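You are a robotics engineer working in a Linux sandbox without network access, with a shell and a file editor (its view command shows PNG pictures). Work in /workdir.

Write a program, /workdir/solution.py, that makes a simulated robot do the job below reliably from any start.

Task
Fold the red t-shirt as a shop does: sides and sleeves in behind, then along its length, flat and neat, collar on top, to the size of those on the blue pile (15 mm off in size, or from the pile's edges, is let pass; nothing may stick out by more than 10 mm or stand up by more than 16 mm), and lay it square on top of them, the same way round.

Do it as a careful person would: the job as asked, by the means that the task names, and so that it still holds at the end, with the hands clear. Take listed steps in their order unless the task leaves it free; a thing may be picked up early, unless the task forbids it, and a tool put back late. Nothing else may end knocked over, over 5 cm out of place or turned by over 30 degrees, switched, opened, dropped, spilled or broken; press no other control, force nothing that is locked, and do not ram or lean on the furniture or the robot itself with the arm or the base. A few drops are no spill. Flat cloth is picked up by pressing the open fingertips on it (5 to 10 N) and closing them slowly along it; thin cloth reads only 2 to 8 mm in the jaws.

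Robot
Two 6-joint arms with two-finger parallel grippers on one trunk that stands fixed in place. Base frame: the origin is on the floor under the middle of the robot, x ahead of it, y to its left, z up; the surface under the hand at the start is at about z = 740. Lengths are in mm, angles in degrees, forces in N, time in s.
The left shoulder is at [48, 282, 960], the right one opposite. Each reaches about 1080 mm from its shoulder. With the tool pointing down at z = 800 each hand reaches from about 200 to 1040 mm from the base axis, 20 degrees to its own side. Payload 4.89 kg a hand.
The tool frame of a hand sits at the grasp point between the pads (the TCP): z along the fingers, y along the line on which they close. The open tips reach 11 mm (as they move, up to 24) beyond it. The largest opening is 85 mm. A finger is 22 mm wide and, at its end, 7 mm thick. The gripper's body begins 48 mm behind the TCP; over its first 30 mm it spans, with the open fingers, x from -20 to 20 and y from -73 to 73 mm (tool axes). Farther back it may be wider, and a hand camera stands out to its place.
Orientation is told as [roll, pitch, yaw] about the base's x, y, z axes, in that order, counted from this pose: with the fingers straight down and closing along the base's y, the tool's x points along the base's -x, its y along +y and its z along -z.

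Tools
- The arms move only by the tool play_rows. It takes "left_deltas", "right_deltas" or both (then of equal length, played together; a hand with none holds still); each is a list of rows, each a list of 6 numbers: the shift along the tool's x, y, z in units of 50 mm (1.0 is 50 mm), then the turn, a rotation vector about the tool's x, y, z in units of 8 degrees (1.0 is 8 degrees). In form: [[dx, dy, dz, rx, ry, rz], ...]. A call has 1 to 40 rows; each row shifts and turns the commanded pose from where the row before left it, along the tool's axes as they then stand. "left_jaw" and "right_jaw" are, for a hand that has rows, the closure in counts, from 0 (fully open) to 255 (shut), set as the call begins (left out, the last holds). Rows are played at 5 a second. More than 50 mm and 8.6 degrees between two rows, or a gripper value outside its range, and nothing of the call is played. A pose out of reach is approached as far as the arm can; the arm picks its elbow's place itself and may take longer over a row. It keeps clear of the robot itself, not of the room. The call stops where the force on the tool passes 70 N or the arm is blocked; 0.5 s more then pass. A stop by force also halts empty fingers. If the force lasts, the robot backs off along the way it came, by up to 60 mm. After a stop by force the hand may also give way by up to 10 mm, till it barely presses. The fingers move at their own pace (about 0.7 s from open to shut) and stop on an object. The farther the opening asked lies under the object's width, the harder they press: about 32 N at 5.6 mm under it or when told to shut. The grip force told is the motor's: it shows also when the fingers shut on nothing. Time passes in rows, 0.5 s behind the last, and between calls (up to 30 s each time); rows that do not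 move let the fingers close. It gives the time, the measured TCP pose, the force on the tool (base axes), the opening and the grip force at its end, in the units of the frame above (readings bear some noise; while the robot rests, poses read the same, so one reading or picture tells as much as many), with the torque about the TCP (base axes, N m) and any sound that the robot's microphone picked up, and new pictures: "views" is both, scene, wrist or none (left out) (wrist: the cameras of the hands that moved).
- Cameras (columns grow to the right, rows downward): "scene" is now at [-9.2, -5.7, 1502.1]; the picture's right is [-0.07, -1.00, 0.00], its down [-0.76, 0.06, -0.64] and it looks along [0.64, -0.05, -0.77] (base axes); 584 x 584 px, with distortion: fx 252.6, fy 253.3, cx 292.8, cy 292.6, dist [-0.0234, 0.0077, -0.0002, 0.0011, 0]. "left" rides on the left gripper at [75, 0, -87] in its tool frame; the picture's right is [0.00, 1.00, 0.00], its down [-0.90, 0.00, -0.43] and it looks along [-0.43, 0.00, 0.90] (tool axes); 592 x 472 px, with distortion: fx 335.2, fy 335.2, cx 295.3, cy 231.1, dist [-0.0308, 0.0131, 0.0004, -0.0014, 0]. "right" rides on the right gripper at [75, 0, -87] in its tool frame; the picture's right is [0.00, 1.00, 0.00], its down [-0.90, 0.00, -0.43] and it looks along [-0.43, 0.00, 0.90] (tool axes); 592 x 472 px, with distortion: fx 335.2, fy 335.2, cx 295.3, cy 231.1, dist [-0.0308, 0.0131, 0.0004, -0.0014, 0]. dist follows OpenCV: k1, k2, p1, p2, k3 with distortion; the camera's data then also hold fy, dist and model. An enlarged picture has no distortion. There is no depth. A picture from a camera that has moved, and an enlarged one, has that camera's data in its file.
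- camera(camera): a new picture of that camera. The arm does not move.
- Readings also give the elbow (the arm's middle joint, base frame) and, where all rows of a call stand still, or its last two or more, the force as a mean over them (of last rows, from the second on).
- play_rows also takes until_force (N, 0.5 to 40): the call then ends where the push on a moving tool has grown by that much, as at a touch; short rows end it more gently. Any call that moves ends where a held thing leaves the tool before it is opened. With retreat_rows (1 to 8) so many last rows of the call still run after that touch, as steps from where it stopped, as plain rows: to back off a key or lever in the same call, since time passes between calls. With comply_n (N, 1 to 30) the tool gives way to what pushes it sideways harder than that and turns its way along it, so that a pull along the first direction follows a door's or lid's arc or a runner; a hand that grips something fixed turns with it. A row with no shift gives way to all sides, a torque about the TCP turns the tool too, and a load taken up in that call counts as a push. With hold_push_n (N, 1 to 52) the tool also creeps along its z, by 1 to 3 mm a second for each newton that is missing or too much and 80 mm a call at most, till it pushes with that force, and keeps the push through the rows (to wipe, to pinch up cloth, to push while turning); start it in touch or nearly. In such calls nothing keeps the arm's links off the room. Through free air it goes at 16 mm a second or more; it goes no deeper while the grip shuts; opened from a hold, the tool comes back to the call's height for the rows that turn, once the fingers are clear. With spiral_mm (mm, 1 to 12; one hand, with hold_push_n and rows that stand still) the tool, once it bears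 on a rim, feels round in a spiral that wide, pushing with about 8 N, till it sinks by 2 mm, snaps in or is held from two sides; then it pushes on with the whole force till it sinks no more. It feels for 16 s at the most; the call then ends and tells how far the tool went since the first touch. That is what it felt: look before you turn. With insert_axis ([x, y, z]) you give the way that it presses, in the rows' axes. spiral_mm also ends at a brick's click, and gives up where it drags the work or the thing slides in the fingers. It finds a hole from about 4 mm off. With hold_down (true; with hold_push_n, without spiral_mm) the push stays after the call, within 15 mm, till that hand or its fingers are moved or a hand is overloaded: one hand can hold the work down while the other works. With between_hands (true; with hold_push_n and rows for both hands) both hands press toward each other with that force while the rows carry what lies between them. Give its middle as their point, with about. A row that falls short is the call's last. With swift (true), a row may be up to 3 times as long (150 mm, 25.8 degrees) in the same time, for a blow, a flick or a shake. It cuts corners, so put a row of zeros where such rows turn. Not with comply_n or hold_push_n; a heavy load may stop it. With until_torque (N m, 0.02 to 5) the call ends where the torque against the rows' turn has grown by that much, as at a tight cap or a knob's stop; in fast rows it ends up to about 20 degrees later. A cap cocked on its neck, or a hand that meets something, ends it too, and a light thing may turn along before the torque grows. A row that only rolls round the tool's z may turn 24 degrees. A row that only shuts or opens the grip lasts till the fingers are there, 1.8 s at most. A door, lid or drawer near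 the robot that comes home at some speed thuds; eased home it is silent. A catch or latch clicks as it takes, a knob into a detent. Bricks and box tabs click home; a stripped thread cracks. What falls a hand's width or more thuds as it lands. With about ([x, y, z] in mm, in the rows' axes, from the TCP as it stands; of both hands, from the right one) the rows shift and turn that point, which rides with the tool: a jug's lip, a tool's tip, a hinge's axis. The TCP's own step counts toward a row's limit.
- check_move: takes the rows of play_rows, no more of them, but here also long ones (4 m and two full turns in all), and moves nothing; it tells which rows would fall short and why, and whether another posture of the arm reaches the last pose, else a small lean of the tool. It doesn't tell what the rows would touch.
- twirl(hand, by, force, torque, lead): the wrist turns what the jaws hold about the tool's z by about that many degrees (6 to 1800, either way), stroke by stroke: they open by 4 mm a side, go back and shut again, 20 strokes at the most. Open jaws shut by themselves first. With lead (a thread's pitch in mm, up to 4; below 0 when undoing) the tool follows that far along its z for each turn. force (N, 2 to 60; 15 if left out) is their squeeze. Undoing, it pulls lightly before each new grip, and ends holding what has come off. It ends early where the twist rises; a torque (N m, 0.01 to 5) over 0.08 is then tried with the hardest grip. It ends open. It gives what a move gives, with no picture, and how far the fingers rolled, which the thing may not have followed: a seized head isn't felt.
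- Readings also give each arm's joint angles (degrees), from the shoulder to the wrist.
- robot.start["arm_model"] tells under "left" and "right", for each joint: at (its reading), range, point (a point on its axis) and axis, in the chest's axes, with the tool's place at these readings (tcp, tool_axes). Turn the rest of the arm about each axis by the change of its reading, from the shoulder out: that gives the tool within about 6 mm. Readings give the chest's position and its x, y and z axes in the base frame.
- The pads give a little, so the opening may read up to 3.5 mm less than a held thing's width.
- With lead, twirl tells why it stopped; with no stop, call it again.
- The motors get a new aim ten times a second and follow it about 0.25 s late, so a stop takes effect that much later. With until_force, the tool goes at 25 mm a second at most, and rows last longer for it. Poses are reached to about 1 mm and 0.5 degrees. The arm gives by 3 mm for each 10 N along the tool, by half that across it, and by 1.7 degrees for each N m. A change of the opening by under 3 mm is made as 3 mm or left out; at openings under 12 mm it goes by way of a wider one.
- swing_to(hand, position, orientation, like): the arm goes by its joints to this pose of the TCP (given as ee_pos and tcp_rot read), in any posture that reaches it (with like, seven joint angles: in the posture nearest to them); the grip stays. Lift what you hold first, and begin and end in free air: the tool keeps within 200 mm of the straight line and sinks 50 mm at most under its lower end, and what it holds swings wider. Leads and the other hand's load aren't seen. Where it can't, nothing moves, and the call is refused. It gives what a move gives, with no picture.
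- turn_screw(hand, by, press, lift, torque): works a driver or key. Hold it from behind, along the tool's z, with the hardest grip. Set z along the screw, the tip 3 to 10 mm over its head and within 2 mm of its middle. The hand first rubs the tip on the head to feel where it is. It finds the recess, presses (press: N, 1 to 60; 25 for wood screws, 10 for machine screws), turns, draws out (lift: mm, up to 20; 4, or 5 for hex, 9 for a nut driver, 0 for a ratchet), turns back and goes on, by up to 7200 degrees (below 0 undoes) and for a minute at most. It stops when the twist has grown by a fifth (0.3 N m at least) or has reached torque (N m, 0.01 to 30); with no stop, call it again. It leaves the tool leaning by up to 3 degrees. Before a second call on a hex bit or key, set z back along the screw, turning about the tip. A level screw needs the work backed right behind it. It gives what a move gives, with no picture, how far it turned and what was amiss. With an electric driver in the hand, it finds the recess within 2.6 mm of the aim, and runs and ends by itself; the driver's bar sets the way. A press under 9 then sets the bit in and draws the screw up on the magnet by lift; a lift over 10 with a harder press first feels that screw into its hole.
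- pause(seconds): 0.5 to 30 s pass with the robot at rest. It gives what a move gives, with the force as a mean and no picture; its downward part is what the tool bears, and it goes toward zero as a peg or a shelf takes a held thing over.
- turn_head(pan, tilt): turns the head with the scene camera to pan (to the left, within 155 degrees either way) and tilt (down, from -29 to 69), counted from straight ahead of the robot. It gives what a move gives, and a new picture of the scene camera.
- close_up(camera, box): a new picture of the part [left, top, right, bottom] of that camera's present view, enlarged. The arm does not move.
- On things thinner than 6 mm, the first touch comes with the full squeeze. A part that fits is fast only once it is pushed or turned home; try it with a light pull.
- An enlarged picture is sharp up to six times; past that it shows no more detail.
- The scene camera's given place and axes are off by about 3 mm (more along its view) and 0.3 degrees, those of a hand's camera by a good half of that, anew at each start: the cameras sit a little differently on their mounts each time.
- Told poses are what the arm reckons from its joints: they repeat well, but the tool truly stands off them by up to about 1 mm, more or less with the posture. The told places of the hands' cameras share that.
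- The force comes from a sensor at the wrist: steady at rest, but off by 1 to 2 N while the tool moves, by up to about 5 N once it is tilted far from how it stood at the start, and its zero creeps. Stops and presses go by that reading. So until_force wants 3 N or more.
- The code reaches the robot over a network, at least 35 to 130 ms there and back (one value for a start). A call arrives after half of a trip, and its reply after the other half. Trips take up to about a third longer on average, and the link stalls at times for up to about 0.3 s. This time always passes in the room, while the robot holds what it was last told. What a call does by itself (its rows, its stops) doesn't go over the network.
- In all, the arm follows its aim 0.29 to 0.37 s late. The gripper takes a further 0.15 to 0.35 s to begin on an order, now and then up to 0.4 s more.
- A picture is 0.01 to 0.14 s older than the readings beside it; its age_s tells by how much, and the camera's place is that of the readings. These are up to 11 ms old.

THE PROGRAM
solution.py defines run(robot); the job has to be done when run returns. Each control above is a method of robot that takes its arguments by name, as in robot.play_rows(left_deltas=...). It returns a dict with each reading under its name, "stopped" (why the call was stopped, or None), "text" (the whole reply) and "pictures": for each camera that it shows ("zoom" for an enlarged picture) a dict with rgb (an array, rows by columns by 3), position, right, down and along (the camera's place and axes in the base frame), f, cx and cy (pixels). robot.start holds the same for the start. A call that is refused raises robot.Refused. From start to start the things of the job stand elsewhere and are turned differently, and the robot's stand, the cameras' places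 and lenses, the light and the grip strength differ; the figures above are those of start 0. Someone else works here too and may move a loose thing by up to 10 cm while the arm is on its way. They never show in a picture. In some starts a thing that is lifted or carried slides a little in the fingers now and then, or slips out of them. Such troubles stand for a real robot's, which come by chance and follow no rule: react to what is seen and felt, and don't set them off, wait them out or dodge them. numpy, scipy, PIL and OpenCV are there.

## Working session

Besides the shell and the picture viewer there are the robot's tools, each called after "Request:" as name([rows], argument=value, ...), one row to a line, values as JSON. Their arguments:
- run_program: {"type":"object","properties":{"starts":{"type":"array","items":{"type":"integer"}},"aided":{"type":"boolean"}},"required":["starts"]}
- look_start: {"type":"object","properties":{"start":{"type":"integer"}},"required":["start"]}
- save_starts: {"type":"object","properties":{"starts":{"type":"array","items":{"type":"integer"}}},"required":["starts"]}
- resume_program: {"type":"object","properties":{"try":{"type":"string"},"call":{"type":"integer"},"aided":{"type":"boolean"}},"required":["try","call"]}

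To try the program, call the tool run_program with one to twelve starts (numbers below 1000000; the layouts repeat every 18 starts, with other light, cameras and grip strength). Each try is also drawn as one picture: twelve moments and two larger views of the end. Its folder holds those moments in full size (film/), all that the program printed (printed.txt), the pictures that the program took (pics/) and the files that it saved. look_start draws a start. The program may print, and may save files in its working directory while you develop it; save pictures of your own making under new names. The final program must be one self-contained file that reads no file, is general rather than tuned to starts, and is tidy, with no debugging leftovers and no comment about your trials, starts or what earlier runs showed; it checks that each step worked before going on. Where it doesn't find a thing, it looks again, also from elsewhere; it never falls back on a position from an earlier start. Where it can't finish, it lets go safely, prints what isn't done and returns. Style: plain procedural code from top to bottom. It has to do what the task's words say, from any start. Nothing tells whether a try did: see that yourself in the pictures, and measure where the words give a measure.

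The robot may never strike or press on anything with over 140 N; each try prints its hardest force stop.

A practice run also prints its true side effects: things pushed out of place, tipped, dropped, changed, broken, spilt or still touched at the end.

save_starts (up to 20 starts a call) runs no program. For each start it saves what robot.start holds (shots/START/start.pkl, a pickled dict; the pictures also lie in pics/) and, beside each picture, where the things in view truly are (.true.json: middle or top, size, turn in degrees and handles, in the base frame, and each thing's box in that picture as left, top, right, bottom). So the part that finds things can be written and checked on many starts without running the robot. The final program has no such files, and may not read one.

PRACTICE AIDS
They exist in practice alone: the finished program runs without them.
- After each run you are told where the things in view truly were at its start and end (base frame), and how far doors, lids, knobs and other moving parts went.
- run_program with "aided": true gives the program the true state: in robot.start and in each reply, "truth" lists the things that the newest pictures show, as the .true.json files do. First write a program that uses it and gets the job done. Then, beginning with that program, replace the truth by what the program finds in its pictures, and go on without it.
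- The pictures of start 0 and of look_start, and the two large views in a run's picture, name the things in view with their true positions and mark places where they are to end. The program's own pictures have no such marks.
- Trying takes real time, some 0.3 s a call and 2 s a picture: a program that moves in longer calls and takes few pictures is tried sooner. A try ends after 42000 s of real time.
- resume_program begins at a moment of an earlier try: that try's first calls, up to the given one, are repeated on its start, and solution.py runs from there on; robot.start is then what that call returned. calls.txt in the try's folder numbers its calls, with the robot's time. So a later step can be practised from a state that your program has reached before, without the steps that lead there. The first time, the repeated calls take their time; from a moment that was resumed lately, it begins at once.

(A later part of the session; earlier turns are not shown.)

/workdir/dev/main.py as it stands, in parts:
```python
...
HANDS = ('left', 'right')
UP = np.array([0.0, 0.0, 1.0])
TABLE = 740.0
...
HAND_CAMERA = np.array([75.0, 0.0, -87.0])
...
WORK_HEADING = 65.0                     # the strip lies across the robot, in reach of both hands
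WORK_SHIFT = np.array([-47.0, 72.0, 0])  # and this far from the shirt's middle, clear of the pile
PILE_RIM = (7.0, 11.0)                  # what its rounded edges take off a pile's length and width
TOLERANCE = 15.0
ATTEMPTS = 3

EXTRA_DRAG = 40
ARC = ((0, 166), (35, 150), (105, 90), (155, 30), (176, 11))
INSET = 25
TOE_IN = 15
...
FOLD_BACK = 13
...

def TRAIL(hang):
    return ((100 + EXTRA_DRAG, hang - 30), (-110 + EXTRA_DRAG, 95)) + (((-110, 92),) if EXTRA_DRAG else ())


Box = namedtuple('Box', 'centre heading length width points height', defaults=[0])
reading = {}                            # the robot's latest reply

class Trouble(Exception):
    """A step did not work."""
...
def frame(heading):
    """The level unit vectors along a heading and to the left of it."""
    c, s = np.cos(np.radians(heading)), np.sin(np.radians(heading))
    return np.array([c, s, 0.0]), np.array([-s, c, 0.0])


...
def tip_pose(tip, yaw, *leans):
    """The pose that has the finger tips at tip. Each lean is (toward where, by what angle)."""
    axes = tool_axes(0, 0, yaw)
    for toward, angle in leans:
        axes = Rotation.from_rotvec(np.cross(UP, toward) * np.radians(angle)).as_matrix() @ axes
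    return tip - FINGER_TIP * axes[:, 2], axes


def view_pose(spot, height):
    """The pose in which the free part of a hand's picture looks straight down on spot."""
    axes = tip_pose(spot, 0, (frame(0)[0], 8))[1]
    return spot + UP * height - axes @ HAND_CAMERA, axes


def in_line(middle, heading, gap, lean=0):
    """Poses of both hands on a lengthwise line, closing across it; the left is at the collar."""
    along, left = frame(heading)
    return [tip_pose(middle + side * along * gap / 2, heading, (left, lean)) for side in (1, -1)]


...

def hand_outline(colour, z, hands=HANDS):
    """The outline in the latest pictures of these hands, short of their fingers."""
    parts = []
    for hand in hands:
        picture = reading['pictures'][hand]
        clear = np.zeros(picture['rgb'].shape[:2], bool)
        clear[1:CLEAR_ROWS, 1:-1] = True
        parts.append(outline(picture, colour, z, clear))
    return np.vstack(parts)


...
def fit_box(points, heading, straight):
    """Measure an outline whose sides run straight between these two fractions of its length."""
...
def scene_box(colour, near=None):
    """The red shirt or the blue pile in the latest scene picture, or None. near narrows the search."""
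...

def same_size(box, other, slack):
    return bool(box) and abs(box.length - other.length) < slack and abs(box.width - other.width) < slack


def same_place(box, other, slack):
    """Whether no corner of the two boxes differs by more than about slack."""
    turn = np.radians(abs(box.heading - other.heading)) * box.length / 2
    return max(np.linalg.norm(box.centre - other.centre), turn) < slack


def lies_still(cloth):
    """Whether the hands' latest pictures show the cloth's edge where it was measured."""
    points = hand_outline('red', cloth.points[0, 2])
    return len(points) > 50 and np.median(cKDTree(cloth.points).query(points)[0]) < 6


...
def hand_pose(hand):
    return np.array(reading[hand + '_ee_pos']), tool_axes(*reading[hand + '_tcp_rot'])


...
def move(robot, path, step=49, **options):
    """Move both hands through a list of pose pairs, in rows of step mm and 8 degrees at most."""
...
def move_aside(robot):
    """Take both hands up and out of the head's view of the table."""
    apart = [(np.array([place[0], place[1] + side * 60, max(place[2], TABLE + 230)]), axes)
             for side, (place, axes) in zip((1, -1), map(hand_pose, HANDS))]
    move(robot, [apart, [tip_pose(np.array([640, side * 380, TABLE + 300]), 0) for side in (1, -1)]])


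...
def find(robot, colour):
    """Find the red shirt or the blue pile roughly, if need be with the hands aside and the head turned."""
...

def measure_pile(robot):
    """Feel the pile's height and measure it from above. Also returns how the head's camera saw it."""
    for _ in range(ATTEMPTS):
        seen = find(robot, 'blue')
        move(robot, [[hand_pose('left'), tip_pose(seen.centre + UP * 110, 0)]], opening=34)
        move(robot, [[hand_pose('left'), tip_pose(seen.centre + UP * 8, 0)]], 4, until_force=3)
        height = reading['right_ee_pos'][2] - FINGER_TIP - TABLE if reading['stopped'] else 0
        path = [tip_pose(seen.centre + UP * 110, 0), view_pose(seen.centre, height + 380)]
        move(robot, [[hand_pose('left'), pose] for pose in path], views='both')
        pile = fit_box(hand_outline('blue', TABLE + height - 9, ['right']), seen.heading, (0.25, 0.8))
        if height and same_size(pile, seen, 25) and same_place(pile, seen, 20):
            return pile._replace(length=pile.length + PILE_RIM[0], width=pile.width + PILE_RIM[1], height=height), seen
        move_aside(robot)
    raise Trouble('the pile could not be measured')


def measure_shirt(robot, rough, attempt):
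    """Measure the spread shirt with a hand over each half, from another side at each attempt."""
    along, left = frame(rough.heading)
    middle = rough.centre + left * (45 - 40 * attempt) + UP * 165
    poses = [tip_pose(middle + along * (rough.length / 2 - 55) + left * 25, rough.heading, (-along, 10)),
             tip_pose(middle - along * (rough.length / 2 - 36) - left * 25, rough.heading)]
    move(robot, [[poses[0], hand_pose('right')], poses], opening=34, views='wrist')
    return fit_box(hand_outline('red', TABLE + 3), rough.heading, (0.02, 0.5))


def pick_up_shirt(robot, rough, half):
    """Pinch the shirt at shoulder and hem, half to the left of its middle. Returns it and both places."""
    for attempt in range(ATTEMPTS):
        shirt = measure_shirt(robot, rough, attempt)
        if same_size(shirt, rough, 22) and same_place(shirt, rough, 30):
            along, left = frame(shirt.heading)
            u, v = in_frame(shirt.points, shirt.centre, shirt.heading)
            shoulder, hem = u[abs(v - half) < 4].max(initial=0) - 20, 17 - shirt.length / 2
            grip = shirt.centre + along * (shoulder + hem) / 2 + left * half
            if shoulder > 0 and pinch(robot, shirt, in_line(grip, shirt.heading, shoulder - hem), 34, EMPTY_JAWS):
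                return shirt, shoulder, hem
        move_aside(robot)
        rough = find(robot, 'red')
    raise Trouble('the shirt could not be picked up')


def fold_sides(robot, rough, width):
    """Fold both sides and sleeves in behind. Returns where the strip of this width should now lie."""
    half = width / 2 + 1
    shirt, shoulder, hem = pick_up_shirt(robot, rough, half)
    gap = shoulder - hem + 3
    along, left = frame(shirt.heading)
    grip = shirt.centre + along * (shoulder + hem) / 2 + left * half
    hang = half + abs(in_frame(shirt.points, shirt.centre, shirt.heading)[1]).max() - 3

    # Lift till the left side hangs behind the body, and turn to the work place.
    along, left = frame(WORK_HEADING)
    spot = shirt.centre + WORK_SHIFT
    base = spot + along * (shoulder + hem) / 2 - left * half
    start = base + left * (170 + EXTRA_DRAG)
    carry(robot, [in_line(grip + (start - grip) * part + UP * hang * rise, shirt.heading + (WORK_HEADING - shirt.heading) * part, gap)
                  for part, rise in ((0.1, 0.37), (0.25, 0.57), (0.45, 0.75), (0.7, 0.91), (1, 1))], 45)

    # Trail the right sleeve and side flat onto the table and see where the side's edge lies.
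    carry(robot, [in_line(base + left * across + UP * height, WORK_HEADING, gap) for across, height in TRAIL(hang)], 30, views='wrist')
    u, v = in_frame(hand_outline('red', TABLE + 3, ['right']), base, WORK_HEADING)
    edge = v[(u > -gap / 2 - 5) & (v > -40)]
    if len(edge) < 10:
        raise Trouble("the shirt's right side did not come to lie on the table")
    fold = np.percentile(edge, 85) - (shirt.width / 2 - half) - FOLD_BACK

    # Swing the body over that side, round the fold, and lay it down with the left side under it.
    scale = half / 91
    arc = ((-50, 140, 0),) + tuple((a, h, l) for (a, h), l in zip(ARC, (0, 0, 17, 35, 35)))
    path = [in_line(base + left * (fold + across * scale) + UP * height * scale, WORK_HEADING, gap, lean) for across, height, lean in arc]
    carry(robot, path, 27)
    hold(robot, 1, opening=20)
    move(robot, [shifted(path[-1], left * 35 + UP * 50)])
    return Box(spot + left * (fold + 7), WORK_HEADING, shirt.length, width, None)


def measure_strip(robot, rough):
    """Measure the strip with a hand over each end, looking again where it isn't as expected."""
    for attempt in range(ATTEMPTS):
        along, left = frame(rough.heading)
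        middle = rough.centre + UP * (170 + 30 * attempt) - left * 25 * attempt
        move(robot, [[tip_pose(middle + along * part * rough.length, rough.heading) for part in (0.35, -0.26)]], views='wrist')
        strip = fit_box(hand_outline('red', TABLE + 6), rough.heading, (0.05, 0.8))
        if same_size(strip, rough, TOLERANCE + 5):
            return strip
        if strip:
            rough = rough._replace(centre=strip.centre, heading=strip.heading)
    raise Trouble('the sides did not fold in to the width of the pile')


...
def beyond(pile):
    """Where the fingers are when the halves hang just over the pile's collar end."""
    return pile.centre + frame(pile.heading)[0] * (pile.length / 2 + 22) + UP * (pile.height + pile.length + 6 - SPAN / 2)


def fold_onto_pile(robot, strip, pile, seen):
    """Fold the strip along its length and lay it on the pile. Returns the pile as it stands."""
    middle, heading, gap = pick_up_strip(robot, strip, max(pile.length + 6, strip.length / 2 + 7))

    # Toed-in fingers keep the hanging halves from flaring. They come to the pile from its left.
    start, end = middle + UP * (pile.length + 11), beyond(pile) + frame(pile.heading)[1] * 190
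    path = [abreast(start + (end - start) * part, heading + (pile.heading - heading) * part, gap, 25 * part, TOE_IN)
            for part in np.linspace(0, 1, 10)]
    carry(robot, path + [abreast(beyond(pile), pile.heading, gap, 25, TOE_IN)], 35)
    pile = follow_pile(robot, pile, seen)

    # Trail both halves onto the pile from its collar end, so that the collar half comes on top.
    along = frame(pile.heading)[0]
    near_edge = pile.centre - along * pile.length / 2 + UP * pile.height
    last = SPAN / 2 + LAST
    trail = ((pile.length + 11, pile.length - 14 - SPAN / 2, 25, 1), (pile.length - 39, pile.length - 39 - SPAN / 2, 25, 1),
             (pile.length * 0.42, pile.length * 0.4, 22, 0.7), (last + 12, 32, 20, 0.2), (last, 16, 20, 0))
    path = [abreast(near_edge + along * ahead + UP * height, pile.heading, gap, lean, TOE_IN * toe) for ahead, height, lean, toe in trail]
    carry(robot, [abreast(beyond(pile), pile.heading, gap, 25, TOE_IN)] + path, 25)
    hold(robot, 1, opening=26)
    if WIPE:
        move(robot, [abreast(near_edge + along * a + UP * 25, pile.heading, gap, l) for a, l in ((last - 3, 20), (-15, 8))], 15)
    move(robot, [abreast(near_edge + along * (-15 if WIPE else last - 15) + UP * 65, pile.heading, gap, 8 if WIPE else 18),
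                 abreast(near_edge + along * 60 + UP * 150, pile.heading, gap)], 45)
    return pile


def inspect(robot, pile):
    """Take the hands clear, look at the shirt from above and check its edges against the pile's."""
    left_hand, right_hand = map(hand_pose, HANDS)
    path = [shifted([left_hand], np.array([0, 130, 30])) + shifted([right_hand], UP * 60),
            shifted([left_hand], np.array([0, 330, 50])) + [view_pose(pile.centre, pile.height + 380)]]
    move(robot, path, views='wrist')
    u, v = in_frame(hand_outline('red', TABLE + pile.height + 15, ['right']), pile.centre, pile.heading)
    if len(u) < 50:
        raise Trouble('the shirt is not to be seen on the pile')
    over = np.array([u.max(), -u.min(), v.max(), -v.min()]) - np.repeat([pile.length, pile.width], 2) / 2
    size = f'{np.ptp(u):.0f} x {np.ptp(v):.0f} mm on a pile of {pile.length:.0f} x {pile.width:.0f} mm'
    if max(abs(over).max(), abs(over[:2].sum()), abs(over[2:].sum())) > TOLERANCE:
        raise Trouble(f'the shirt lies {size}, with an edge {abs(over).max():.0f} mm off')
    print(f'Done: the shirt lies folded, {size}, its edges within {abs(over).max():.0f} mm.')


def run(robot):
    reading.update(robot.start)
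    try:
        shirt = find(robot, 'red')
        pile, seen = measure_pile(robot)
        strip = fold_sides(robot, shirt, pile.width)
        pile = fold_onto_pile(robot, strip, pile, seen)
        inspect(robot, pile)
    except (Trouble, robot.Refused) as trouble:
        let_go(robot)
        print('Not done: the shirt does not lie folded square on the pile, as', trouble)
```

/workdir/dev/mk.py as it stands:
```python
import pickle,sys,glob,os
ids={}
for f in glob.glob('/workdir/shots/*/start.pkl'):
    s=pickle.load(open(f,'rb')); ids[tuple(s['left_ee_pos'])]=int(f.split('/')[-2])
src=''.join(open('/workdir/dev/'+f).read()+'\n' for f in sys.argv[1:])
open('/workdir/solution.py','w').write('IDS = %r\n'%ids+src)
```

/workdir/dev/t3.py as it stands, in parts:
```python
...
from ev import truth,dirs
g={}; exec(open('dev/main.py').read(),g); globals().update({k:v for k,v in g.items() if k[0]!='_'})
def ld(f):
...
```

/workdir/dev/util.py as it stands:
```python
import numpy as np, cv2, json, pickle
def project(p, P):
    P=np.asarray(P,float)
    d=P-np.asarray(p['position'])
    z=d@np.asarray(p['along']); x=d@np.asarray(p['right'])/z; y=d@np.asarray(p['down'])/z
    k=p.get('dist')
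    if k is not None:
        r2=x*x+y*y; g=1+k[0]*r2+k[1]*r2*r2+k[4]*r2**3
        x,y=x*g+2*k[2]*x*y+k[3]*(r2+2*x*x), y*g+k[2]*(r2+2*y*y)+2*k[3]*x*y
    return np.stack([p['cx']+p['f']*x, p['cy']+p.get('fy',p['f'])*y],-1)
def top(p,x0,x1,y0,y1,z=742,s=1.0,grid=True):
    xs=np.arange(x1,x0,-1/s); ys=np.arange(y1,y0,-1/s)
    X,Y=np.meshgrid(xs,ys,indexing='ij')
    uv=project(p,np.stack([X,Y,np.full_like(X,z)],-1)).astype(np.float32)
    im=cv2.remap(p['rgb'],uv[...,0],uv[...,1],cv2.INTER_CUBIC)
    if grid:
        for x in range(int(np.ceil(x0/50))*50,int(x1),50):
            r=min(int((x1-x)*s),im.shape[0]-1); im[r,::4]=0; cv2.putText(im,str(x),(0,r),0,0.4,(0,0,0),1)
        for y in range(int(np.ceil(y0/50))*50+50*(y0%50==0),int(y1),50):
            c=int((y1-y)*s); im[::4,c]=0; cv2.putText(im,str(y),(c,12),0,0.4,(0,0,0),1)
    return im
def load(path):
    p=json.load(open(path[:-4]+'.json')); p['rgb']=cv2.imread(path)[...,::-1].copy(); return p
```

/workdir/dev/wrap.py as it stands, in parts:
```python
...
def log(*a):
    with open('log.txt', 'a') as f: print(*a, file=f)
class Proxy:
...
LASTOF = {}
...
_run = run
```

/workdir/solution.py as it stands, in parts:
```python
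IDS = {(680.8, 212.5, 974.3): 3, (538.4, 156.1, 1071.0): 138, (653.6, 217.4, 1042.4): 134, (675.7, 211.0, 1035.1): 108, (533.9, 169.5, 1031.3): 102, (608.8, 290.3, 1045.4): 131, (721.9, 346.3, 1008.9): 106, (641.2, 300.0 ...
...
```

View /workdir/dev/m1.png

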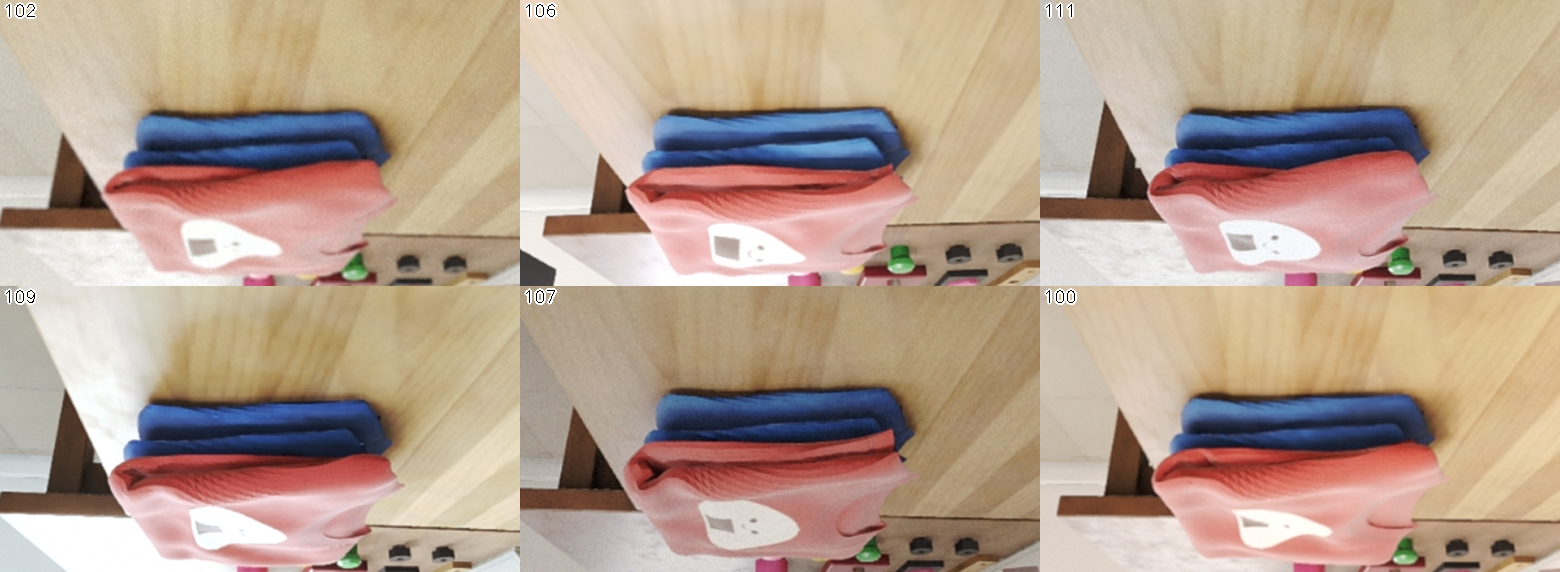

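```bash
cd /workdir; cp dev/main.py dev/main_008.py; python3 - <<'E'
s=open('dev/main.py').read()
def rep(a,b,n=1):
    global s
    assert s.count(a)>=1,a
    if n==1: assert s.count(a)==1,(a,s.count(a))
    s=s.replace(a,b)
rep('''PILE_RIM = (7.0, 11.0)                  # what its rounded edges take off a pile's length and width
''','''PILE_RIM = (7.0, 11.0, 9.0)             # what rounded edges take off a pile's length, width and height
''')
rep('''EXTRA_DRAG = 40
ARC = ((0, 166), (35, 150), (105, 90), (155, 30), (176, 11))
''','''TAPER = 0.7
NARROW = 8
COLLAR = 9
''')
rep('''

def TRAIL(hang):
    return ((100 + EXTRA_DRAG, hang - 30), (-110 + EXTRA_DRAG, 95)) + (((-110, 92),) if EXTRA_DRAG else ())

''','')
rep('''def view_pose(spot, height):
    """The pose in which the free part of a hand's picture looks straight down on spot."""
    axes = tip_pose(spot, 0, (frame(0)[0], 8))[1]
''','''def view_pose(spot, heading, height):
    """The pose in which the free part of a hand's picture looks straight down on spot."""
    axes = tip_pose(spot, heading, (frame(heading)[0], 8))[1]
''')
rep('''def hand_outline(colour, z, hands=HANDS):
    """The outline in the latest pictures of these hands, short of their fingers."""
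    parts = []
    for hand in hands:
        picture = reading['pictures'][hand]
        clear''','''def latest(*cameras):
    return [reading['pictures'][camera] for camera in cameras]


def hand_outline(pictures, colour, z):
    """The outline in these pictures from the hands, short of the fingers."""
    parts = []
    for picture in pictures:
        clear''')
rep('''def same_size(box''','''def parallax_level(pictures, heading):
    """The z of the pile's outline in two pictures taken side by side, or None."""
    boxes = [fit_box(hand_outline([picture], 'blue', TABLE), heading, (0.25, 0.8)) for picture in pictures]
    if not all(boxes):
        return None
    base = pictures[1]['position'] - pictures[0]['position']
    magnified = 1 - (boxes[1].centre - boxes[0].centre) @ base / (base @ base)
    camera = pictures[0]['position'][2]
    level = camera - (camera - TABLE) / magnified
    return level if TABLE < level < TABLE + 120 else None


def same_size(box''')
rep("hand_outline('red', cloth.points[0, 2])","hand_outline(latest(*HANDS), 'red', cloth.points[0, 2])")
a=s.index('def measure_pile'); b=s.index('def measure_shirt')
s=s[:a]+'''def measure_pile(robot):
    """Measure the pile from two places above it. Also returns how the head's camera saw it."""
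    for _ in range(ATTEMPTS):
        rough, pictures = find(robot, 'blue'), []
        for side in (1, -1):
            spot = rough.centre + frame(rough.heading)[1] * side * 65
            move(robot, [[hand_pose('left'), view_pose(spot, rough.heading, 430)]], views='both')
            pictures += latest('right')
        seen, level = scene_box('blue', rough), parallax_level(pictures, rough.heading)
        if level and seen and same_place(seen, rough, 6):
            pile = fit_box(hand_outline(pictures, 'blue', level), rough.heading, (0.25, 0.8))
            if same_size(pile, seen, 25):
                length, width, height = np.add([pile.length, pile.width, level - TABLE], PILE_RIM)
                return pile._replace(length=length, width=width, height=height), seen
        move_aside(robot)
    raise Trouble('the pile could not be measured')


'''+s[b:]
rep("hand_outline('red', TABLE + 3), rough","hand_outline(latest(*HANDS), 'red', TABLE + 3), rough")
rep("in_line(grip, shirt.heading, shoulder - hem), 34","in_line(grip, shirt.heading - TAPER, shoulder - hem), 34")
rep("half = width / 2 + 1","half = width / 2 + 3")
rep("start = base + left * (170 + EXTRA_DRAG)","start = base + left * 210")
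rep("for across, height in TRAIL(hang)], 30, views='wrist')","\n                  for across, height in ((140, hang - 30), (-70, 95), (-110, 92))], 30, views='wrist')")
rep("hand_outline('red', TABLE + 3, ['right']), base","hand_outline(latest('right'), 'red', TABLE + 3), base")
rep("(shirt.width / 2 - half) - FOLD_BACK","(shirt.width / 2 - half) - FOLD_BACK - TAPER * 4.5")
rep('''    scale = half / 91
    arc = ((-50, 140, 0),) + tuple((a, h, l) for (a, h), l in zip(ARC, (0, 0, 17, 35, 35)))
    path = [in_line(base + left * (fold + across * scale) + UP * height * scale, WORK_HEADING, gap, lean) for across, height, lean in arc]
''','''    arc = ((-0.28, 0.8, 0), (0, 0.99, 0), (0.17, 0.85, 0), (0.57, 0.48, 17), (0.88, 0.16, 35), (1, 0.063, 35))
    path = [in_line(base + left * (fold + across * width) + UP * height * width, WORK_HEADING - 2 * TAPER * (1 + across), gap, lean)
            for across, height, lean in arc]
''')
rep("hand_outline('red', TABLE + 6), rough","hand_outline(latest(*HANDS), 'red', TABLE + 6), rough")
rep("max(pile.length + 6, strip.length / 2 + 7)","max(pile.length, strip.length / 2) + COLLAR")
rep("pile.height + pile.length + 6 - SPAN / 2","pile.height + pile.length + COLLAR - SPAN / 2")
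rep("view_pose(pile.centre, pile.height + 380)]]\n    move(robot, path, views='wrist')","view_pose(pile.centre, pile.heading, pile.height + 400)]]\n    move(robot, path, views='wrist')")
rep("hand_outline('red', TABLE + pile.height + 15, ['right'])","hand_outline(latest('right'), 'red', TABLE + pile.height + 18)")
rep("fold_sides(robot, shirt, pile.width)","fold_sides(robot, shirt, pile.width - NARROW)")
s=s.replace("gap) \n","gap)\n")
open('dev/main.py','w').write(s)
E
cat > dev/v9.py <<'E'
# taper, span, inset, toe, wipe
VAR = {112: (0.7,62,25,15,1), 113: (0.7,55,25,15,0), 114: (0.7,48,25,15,1), 115: (0.7,55,18,10,1), 116: (0.7,55,32,15,1), 117: (0.7,48,32,20,0),
       118: (1.1,62,32,10,0), 119: (1.1,55,25,20,1), 120: (1.1,48,18,15,0), 121: (0.3,48,25,10,0), 122: (0.3,55,38,20,1), 123: (0.3,62,18,15,1)}
_parallax = parallax_level
def parallax_level(pictures, heading):
    z = _parallax(pictures, heading); log('PARALLAX', z); return z and 772.0
def side_view(robot, pile, tag):
    A, B = frame(pile.heading); P = pile.centre + UP * pile.height
    R = tip_pose(P, pile.heading - 90, (B, 45))[1]
    robot.tag = tag
    move(robot, [[(P + B * 330 + UP * 150 - R @ HAND_CAMERA, R), view_pose(pile.centre - B * 60, pile.heading, pile.height + 400)]], views='wrist')
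    robot.tag = None
def run(robot):
    global TAPER, SPAN, INSET, TOE_IN, WIPE
    sid = IDS[tuple(robot.start['left_ee_pos'])]
    TAPER, SPAN, INSET, TOE_IN, WIPE = VAR.get(sid, VAR[112])
    log('variant', sid, VAR.get(sid))
    robot = Proxy(robot)
    _run(robot)
    try:
        if 'inspect' in robot.count: side_view(robot, LASTOF['follow_pile'], 'side')
    except Exception as e: log('dev', e)
E
python3 dev/mk.py main.py wrap.py v9.py; cat dev/fake.py | head -120
```

```text
# synthetic dry run of solution.py: flat drawings of the things, reach and arm-to-arm clearance, no cloth
import sys, os, pickle, json, numpy as np, cv2
sys.path.insert(0,'/workdir/dev')
from kin import *
from util import project
HALF=np.array([(0,0),(0,150),(230,150),(215,185),(306,231),(395,51),(387,30),(385,0)],float)
SHIRT=np.vstack([HALF,HALF[::-1]*[1,-1]])-[197.5,0]
def rr(L,W): return np.array([(-L/2,W/2),(L/2-22,W/2),(L/2,50),(L/2-8,0),(L/2,-50),(L/2-22,-W/2),(-L/2,-W/2)])
def put(poly,c,h,z):
    a=np.radians(h); return np.c_[poly@np.array([[np.cos(a),np.sin(a)],[-np.sin(a),np.cos(a)]])+c[:2],np.full(len(poly),z)]
class Fake:
    fake=True
    class Refused(Exception): pass
    def __init__(s,i,events):
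        s.start=pickle.load(open(f'/workdir/shots/{i}/start.pkl','rb')); s.events=events
        th=json.load(open(f'/workdir/shots/{i}/pics/000_scene.true.json'))['things']
        t=[o for o in th if o['name'].startswith('red t')][0]; o=max((o for o in th if o['name'].startswith('folded blue')),key=lambda o:o['centre'][2])
        s.shirt=[np.array([t['own_corners'][0][0]+197.5,t['neck'][1]]),0]; s.pile=[np.array(o['centre'][:2],float),o['yaw']+90]
        s.red=put(SHIRT,*s.shirt,743); s.stage=0; s.held=False; s.miss=0
        s.r=dict(s.start); s.n=0; s.log=[]; s.rows=0
        s.p={h:np.array(s.r[h+'_ee_pos']) for h in ('left','right')}; s.R={h:axes(*s.r[h+'_tcp_rot']) for h in s.p}
        s.q={h:ik(h,s.p[h],s.R[h])[0] for h in s.p}
    def pic(s,c):
        p=dict(s.start['pictures'][c]); p['dist']=np.zeros(5)
        if c!='scene':
            R=s.R[c]; p.update(position=s.p[c]+R@[75,0,-87],right=R@[0,1,0],down=R@[-.903,0,-.43],along=R@[-.43,0,.903])
        im=np.full(p['rgb'].shape,(200,168,130),np.uint8)
        for P,col in ((put(rr(191,168) if c!='scene' else rr(198,179),*s.pile,772 if c!='scene' else 765),(90,150,215)),(s.red,(220,120,120))):
            if P is None: continue
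            P=np.vstack([a+(b-a)*np.linspace(0,1,30)[:,None] for a,b in zip(P,np.roll(P,-1,0))]); P=P[(P-p['position'])@p['along']>15]
            if len(P)>2: cv2.fillPoly(im,[(project(p,P)*16).astype(np.int32)],col,cv2.LINE_AA,4)
        p['rgb']=im; return p
    def tick(s):
        s.n+=1
        e=s.events.get(s.n)
        if e and e[0]=='pile': s.pile=[s.pile[0]+e[1:3],s.pile[1]+e[3]]
        if e and e[0]=='shirt': s.red=s.red+[e[1],e[2],0]
        if e and e[0]=='miss': s.miss=1
        if e and e[0]=='slip': s.r['left_opening']=0.
    def camera(s,camera): s.tick(); return {'pictures':{camera:s.pic(camera)},'stopped':None}
    def turn_head(s,**k): return s.camera('scene')
    def tips(s): return {h:s.p[h]+24*s.R[h][:,2] for h in s.p}
    def play_rows(s,**k):
        s.tick(); n=len(k['left_deltas']); worst=[0,999,'']; s.rows+=n+2.5; stop=None
        assert n<=40; json.dumps(k)
        for i in range(n):
            mv=False
            for h in s.p:
                r=np.array(k[h+'_deltas'][i]); assert np.linalg.norm(r[:3])<=1.0001 and np.linalg.norm(r[3:])<=1.07
                if np.abs(r).max()<1e-6: continue
                mv=True
                s.p[h]=s.p[h]+s.R[h]@r[:3]*50; s.R[h]=s.R[h]@Rot.from_rotvec(np.radians(r[3:]*8)).as_matrix()
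                s.q[h],e=ik(h,s.p[h],s.R[h],s.q[h]); worst[0]=max(worst[0],e)
            if mv:
                c=clearance(s.q['left'],s.q['right'])
                if c[0]<worst[1]: worst[1:]=c[0],c[1]+'/'+c[2]
            t=s.tips()['right']
            if 'until_force' in k and t[2]<782 and np.abs(t[:2]-s.pile[0]).max()<90: stop='force'; break
        if worst[0]>1 or worst[1]<10: s.log.append('call %d err %.0f clr %.0f %s'%(s.n,*worst))
        s.r=dict(s.r,stopped=stop,time=s.rows/5); t=s.tips(); mid=(t['left']+t['right'])/2
        if 'left_jaw' in k:
            if k['left_jaw']==255 and not s.held:
                o=0 if s.miss else (4,7.5)[s.stage]; s.held=not s.miss; s.miss=0
                for h in s.p: s.r[h+'_opening']=o
            elif k['left_jaw']<255:
                for h in s.p: s.r[h+'_opening']=85*(1-k['left_jaw']/255)
                if s.held and s.stage==0:
                    d=np.array([np.cos(np.radians(65)),np.sin(np.radians(65))]); s.red=put(rr(395,176),mid[:2]+d*12-np.array([-d[1],d[0]])*78,65,746); s.stage=1
                elif s.held:
                    d=t['left']-t['right']; h=np.degrees(np.arctan2(d[1],d[0]))-90; s.red=put(rr(200,178),mid[:2]+np.array([np.cos(np.radians(h)),np.sin(np.radians(h))])*72,h,796)
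                s.held=False
        if s.held and s.stage==0 and mid[2]>820:
            d=np.array([np.cos(np.radians(65)),np.sin(np.radians(65))]); s.red=put(rr(370,160),mid[:2]-d*2+np.array([-d[1],d[0]])*78,65,743)
        if s.held and s.stage==1 and mid[2]>900: s.red=None
        for h in s.p:
            s.r[h+'_ee_pos']=[float(x) for x in s.p[h].round(1)]; s.r[h+'_tcp_rot']=[float(x) for x in Rot.from_matrix(s.R[h]@DOWN).as_euler('xyz',degrees=True).round(2)]
        s.r['pictures']={c:s.pic(c) for c in {'wrist':['left','right'],'both':['left','right','scene'],'scene':['scene'],None:[]}[k.get('views')]}
        return s.r
if __name__=='__main__':
    events=eval(os.environ.get('EV','{}')); os.makedirs('/tmp/fake',exist_ok=True); os.chdir('/tmp/fake')
    for i in map(int,sys.argv[1:]):
        if os.path.exists('log.txt'): os.remove('log.txt')
        g={}; exec(open('/workdir/solution.py').read(),g); f=Fake(i,events); g['run'](f)
        print(i,'calls',f.n,'time %.0f'%(f.rows/5),f.log)
```

```bash
cd /workdir; python3 dev/fake.py 112 113 114 115 116 117 118 119 120 121 122 123; grep -v "stop=" /tmp/fake/log.txt
```

```text
Done: the shirt lies folded, 198 x 178 mm on a pile of 198 x 179 mm, its edges within 1 mm.
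112 calls 30 time 49 []
Done: the shirt lies folded, 199 x 178 mm on a pile of 199 x 180 mm, its edges within 3 mm.
113 calls 29 time 47 []
Done: the shirt lies folded, 199 x 178 mm on a pile of 198 x 179 mm, its edges within 6 mm.
114 calls 30 time 48 []
Done: the shirt lies folded, 198 x 178 mm on a pile of 199 x 179 mm, its edges within 4 mm.
115 calls 30 time 49 []
Done: the shirt lies folded, 198 x 178 mm on a pile of 198 x 179 mm, its edges within 2 mm.
116 calls 30 time 49 []
Done: the shirt lies folded, 198 x 178 mm on a pile of 198 x 179 mm, its edges within 6 mm.
117 calls 29 time 49 []
Done: the shirt lies folded, 199 x 178 mm on a pile of 198 x 179 mm, its edges within 1 mm.
118 calls 29 time 47 []
Done: the shirt lies folded, 199 x 178 mm on a pile of 199 x 179 mm, its edges within 3 mm.
119 calls 30 time 48 []
Done: the shirt lies folded, 199 x 178 mm on a pile of 199 x 180 mm, its edges within 6 mm.
120 calls 29 time 47 []
Done: the shirt lies folded, 198 x 178 mm on a pile of 198 x 180 mm, its edges within 6 mm.
121 calls 29 time 47 []
Done: the shirt lies folded, 199 x 178 mm on a pile of 198 x 179 mm, its edges within 3 mm.
122 calls 30 time 48 []
Done: the shirt lies folded, 198 x 178 mm on a pile of 199 x 179 mm, its edges within 1 mm.
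123 calls 30 time 50 []
variant 123 (0.3, 62, 18, 15, 1)
find1 keys ['pictures', 'stopped']
RESULT scene_box Box(608.1 -14.3 h0.2 L398.5 W301.2 H0.0)
find2 keys ['pictures', 'stopped']
RESULT scene_box Box(494.5 -286.8 h-10.3 L200.2 W180.0 H0.0)
RESULT scene_box Box(494.5 -286.8 h-10.3 L200.2 W180.0 H0.0)
PARALLAX 771.9593282549035
RESULT measure_pile Box(494.9 -287.1 h-9.7 L198.6 W179.4 H41.0) Box(494.5 -286.8 h-10.3 L200.2 W180.0 H0.0)
RESULT measure_shirt Box(607.3 -15.1 h-0.0 L395.4 W300.1 H0.0)
RESULT lies_still True
RESULT pinch True
RESULT pick_up_shirt Box(607.3 -15.1 h-0.0 L395.4 W300.1 H0.0) 161.0 -180.7
RESULT fold_sides Box(578.8 48.3 h65.0 L395.4 W171.4 H0.0)
RESULT measure_strip Box(581.7 49.0 h65.0 L394.9 W176.2 H0.0)
RESULT lies_still True
RESULT pinch True
RESULT pick_up_strip [577.4  39.8 740. ] 65.0 140.2
followpile1 keys ['pictures', 'stopped']
RESULT scene_box Box(494.5 -286.8 h-10.3 L200.2 W180.0 H0.0)
RESULT follow_pile Box(494.9 -287.1 h-9.7 L198.6 W179.4 H41.0)
```

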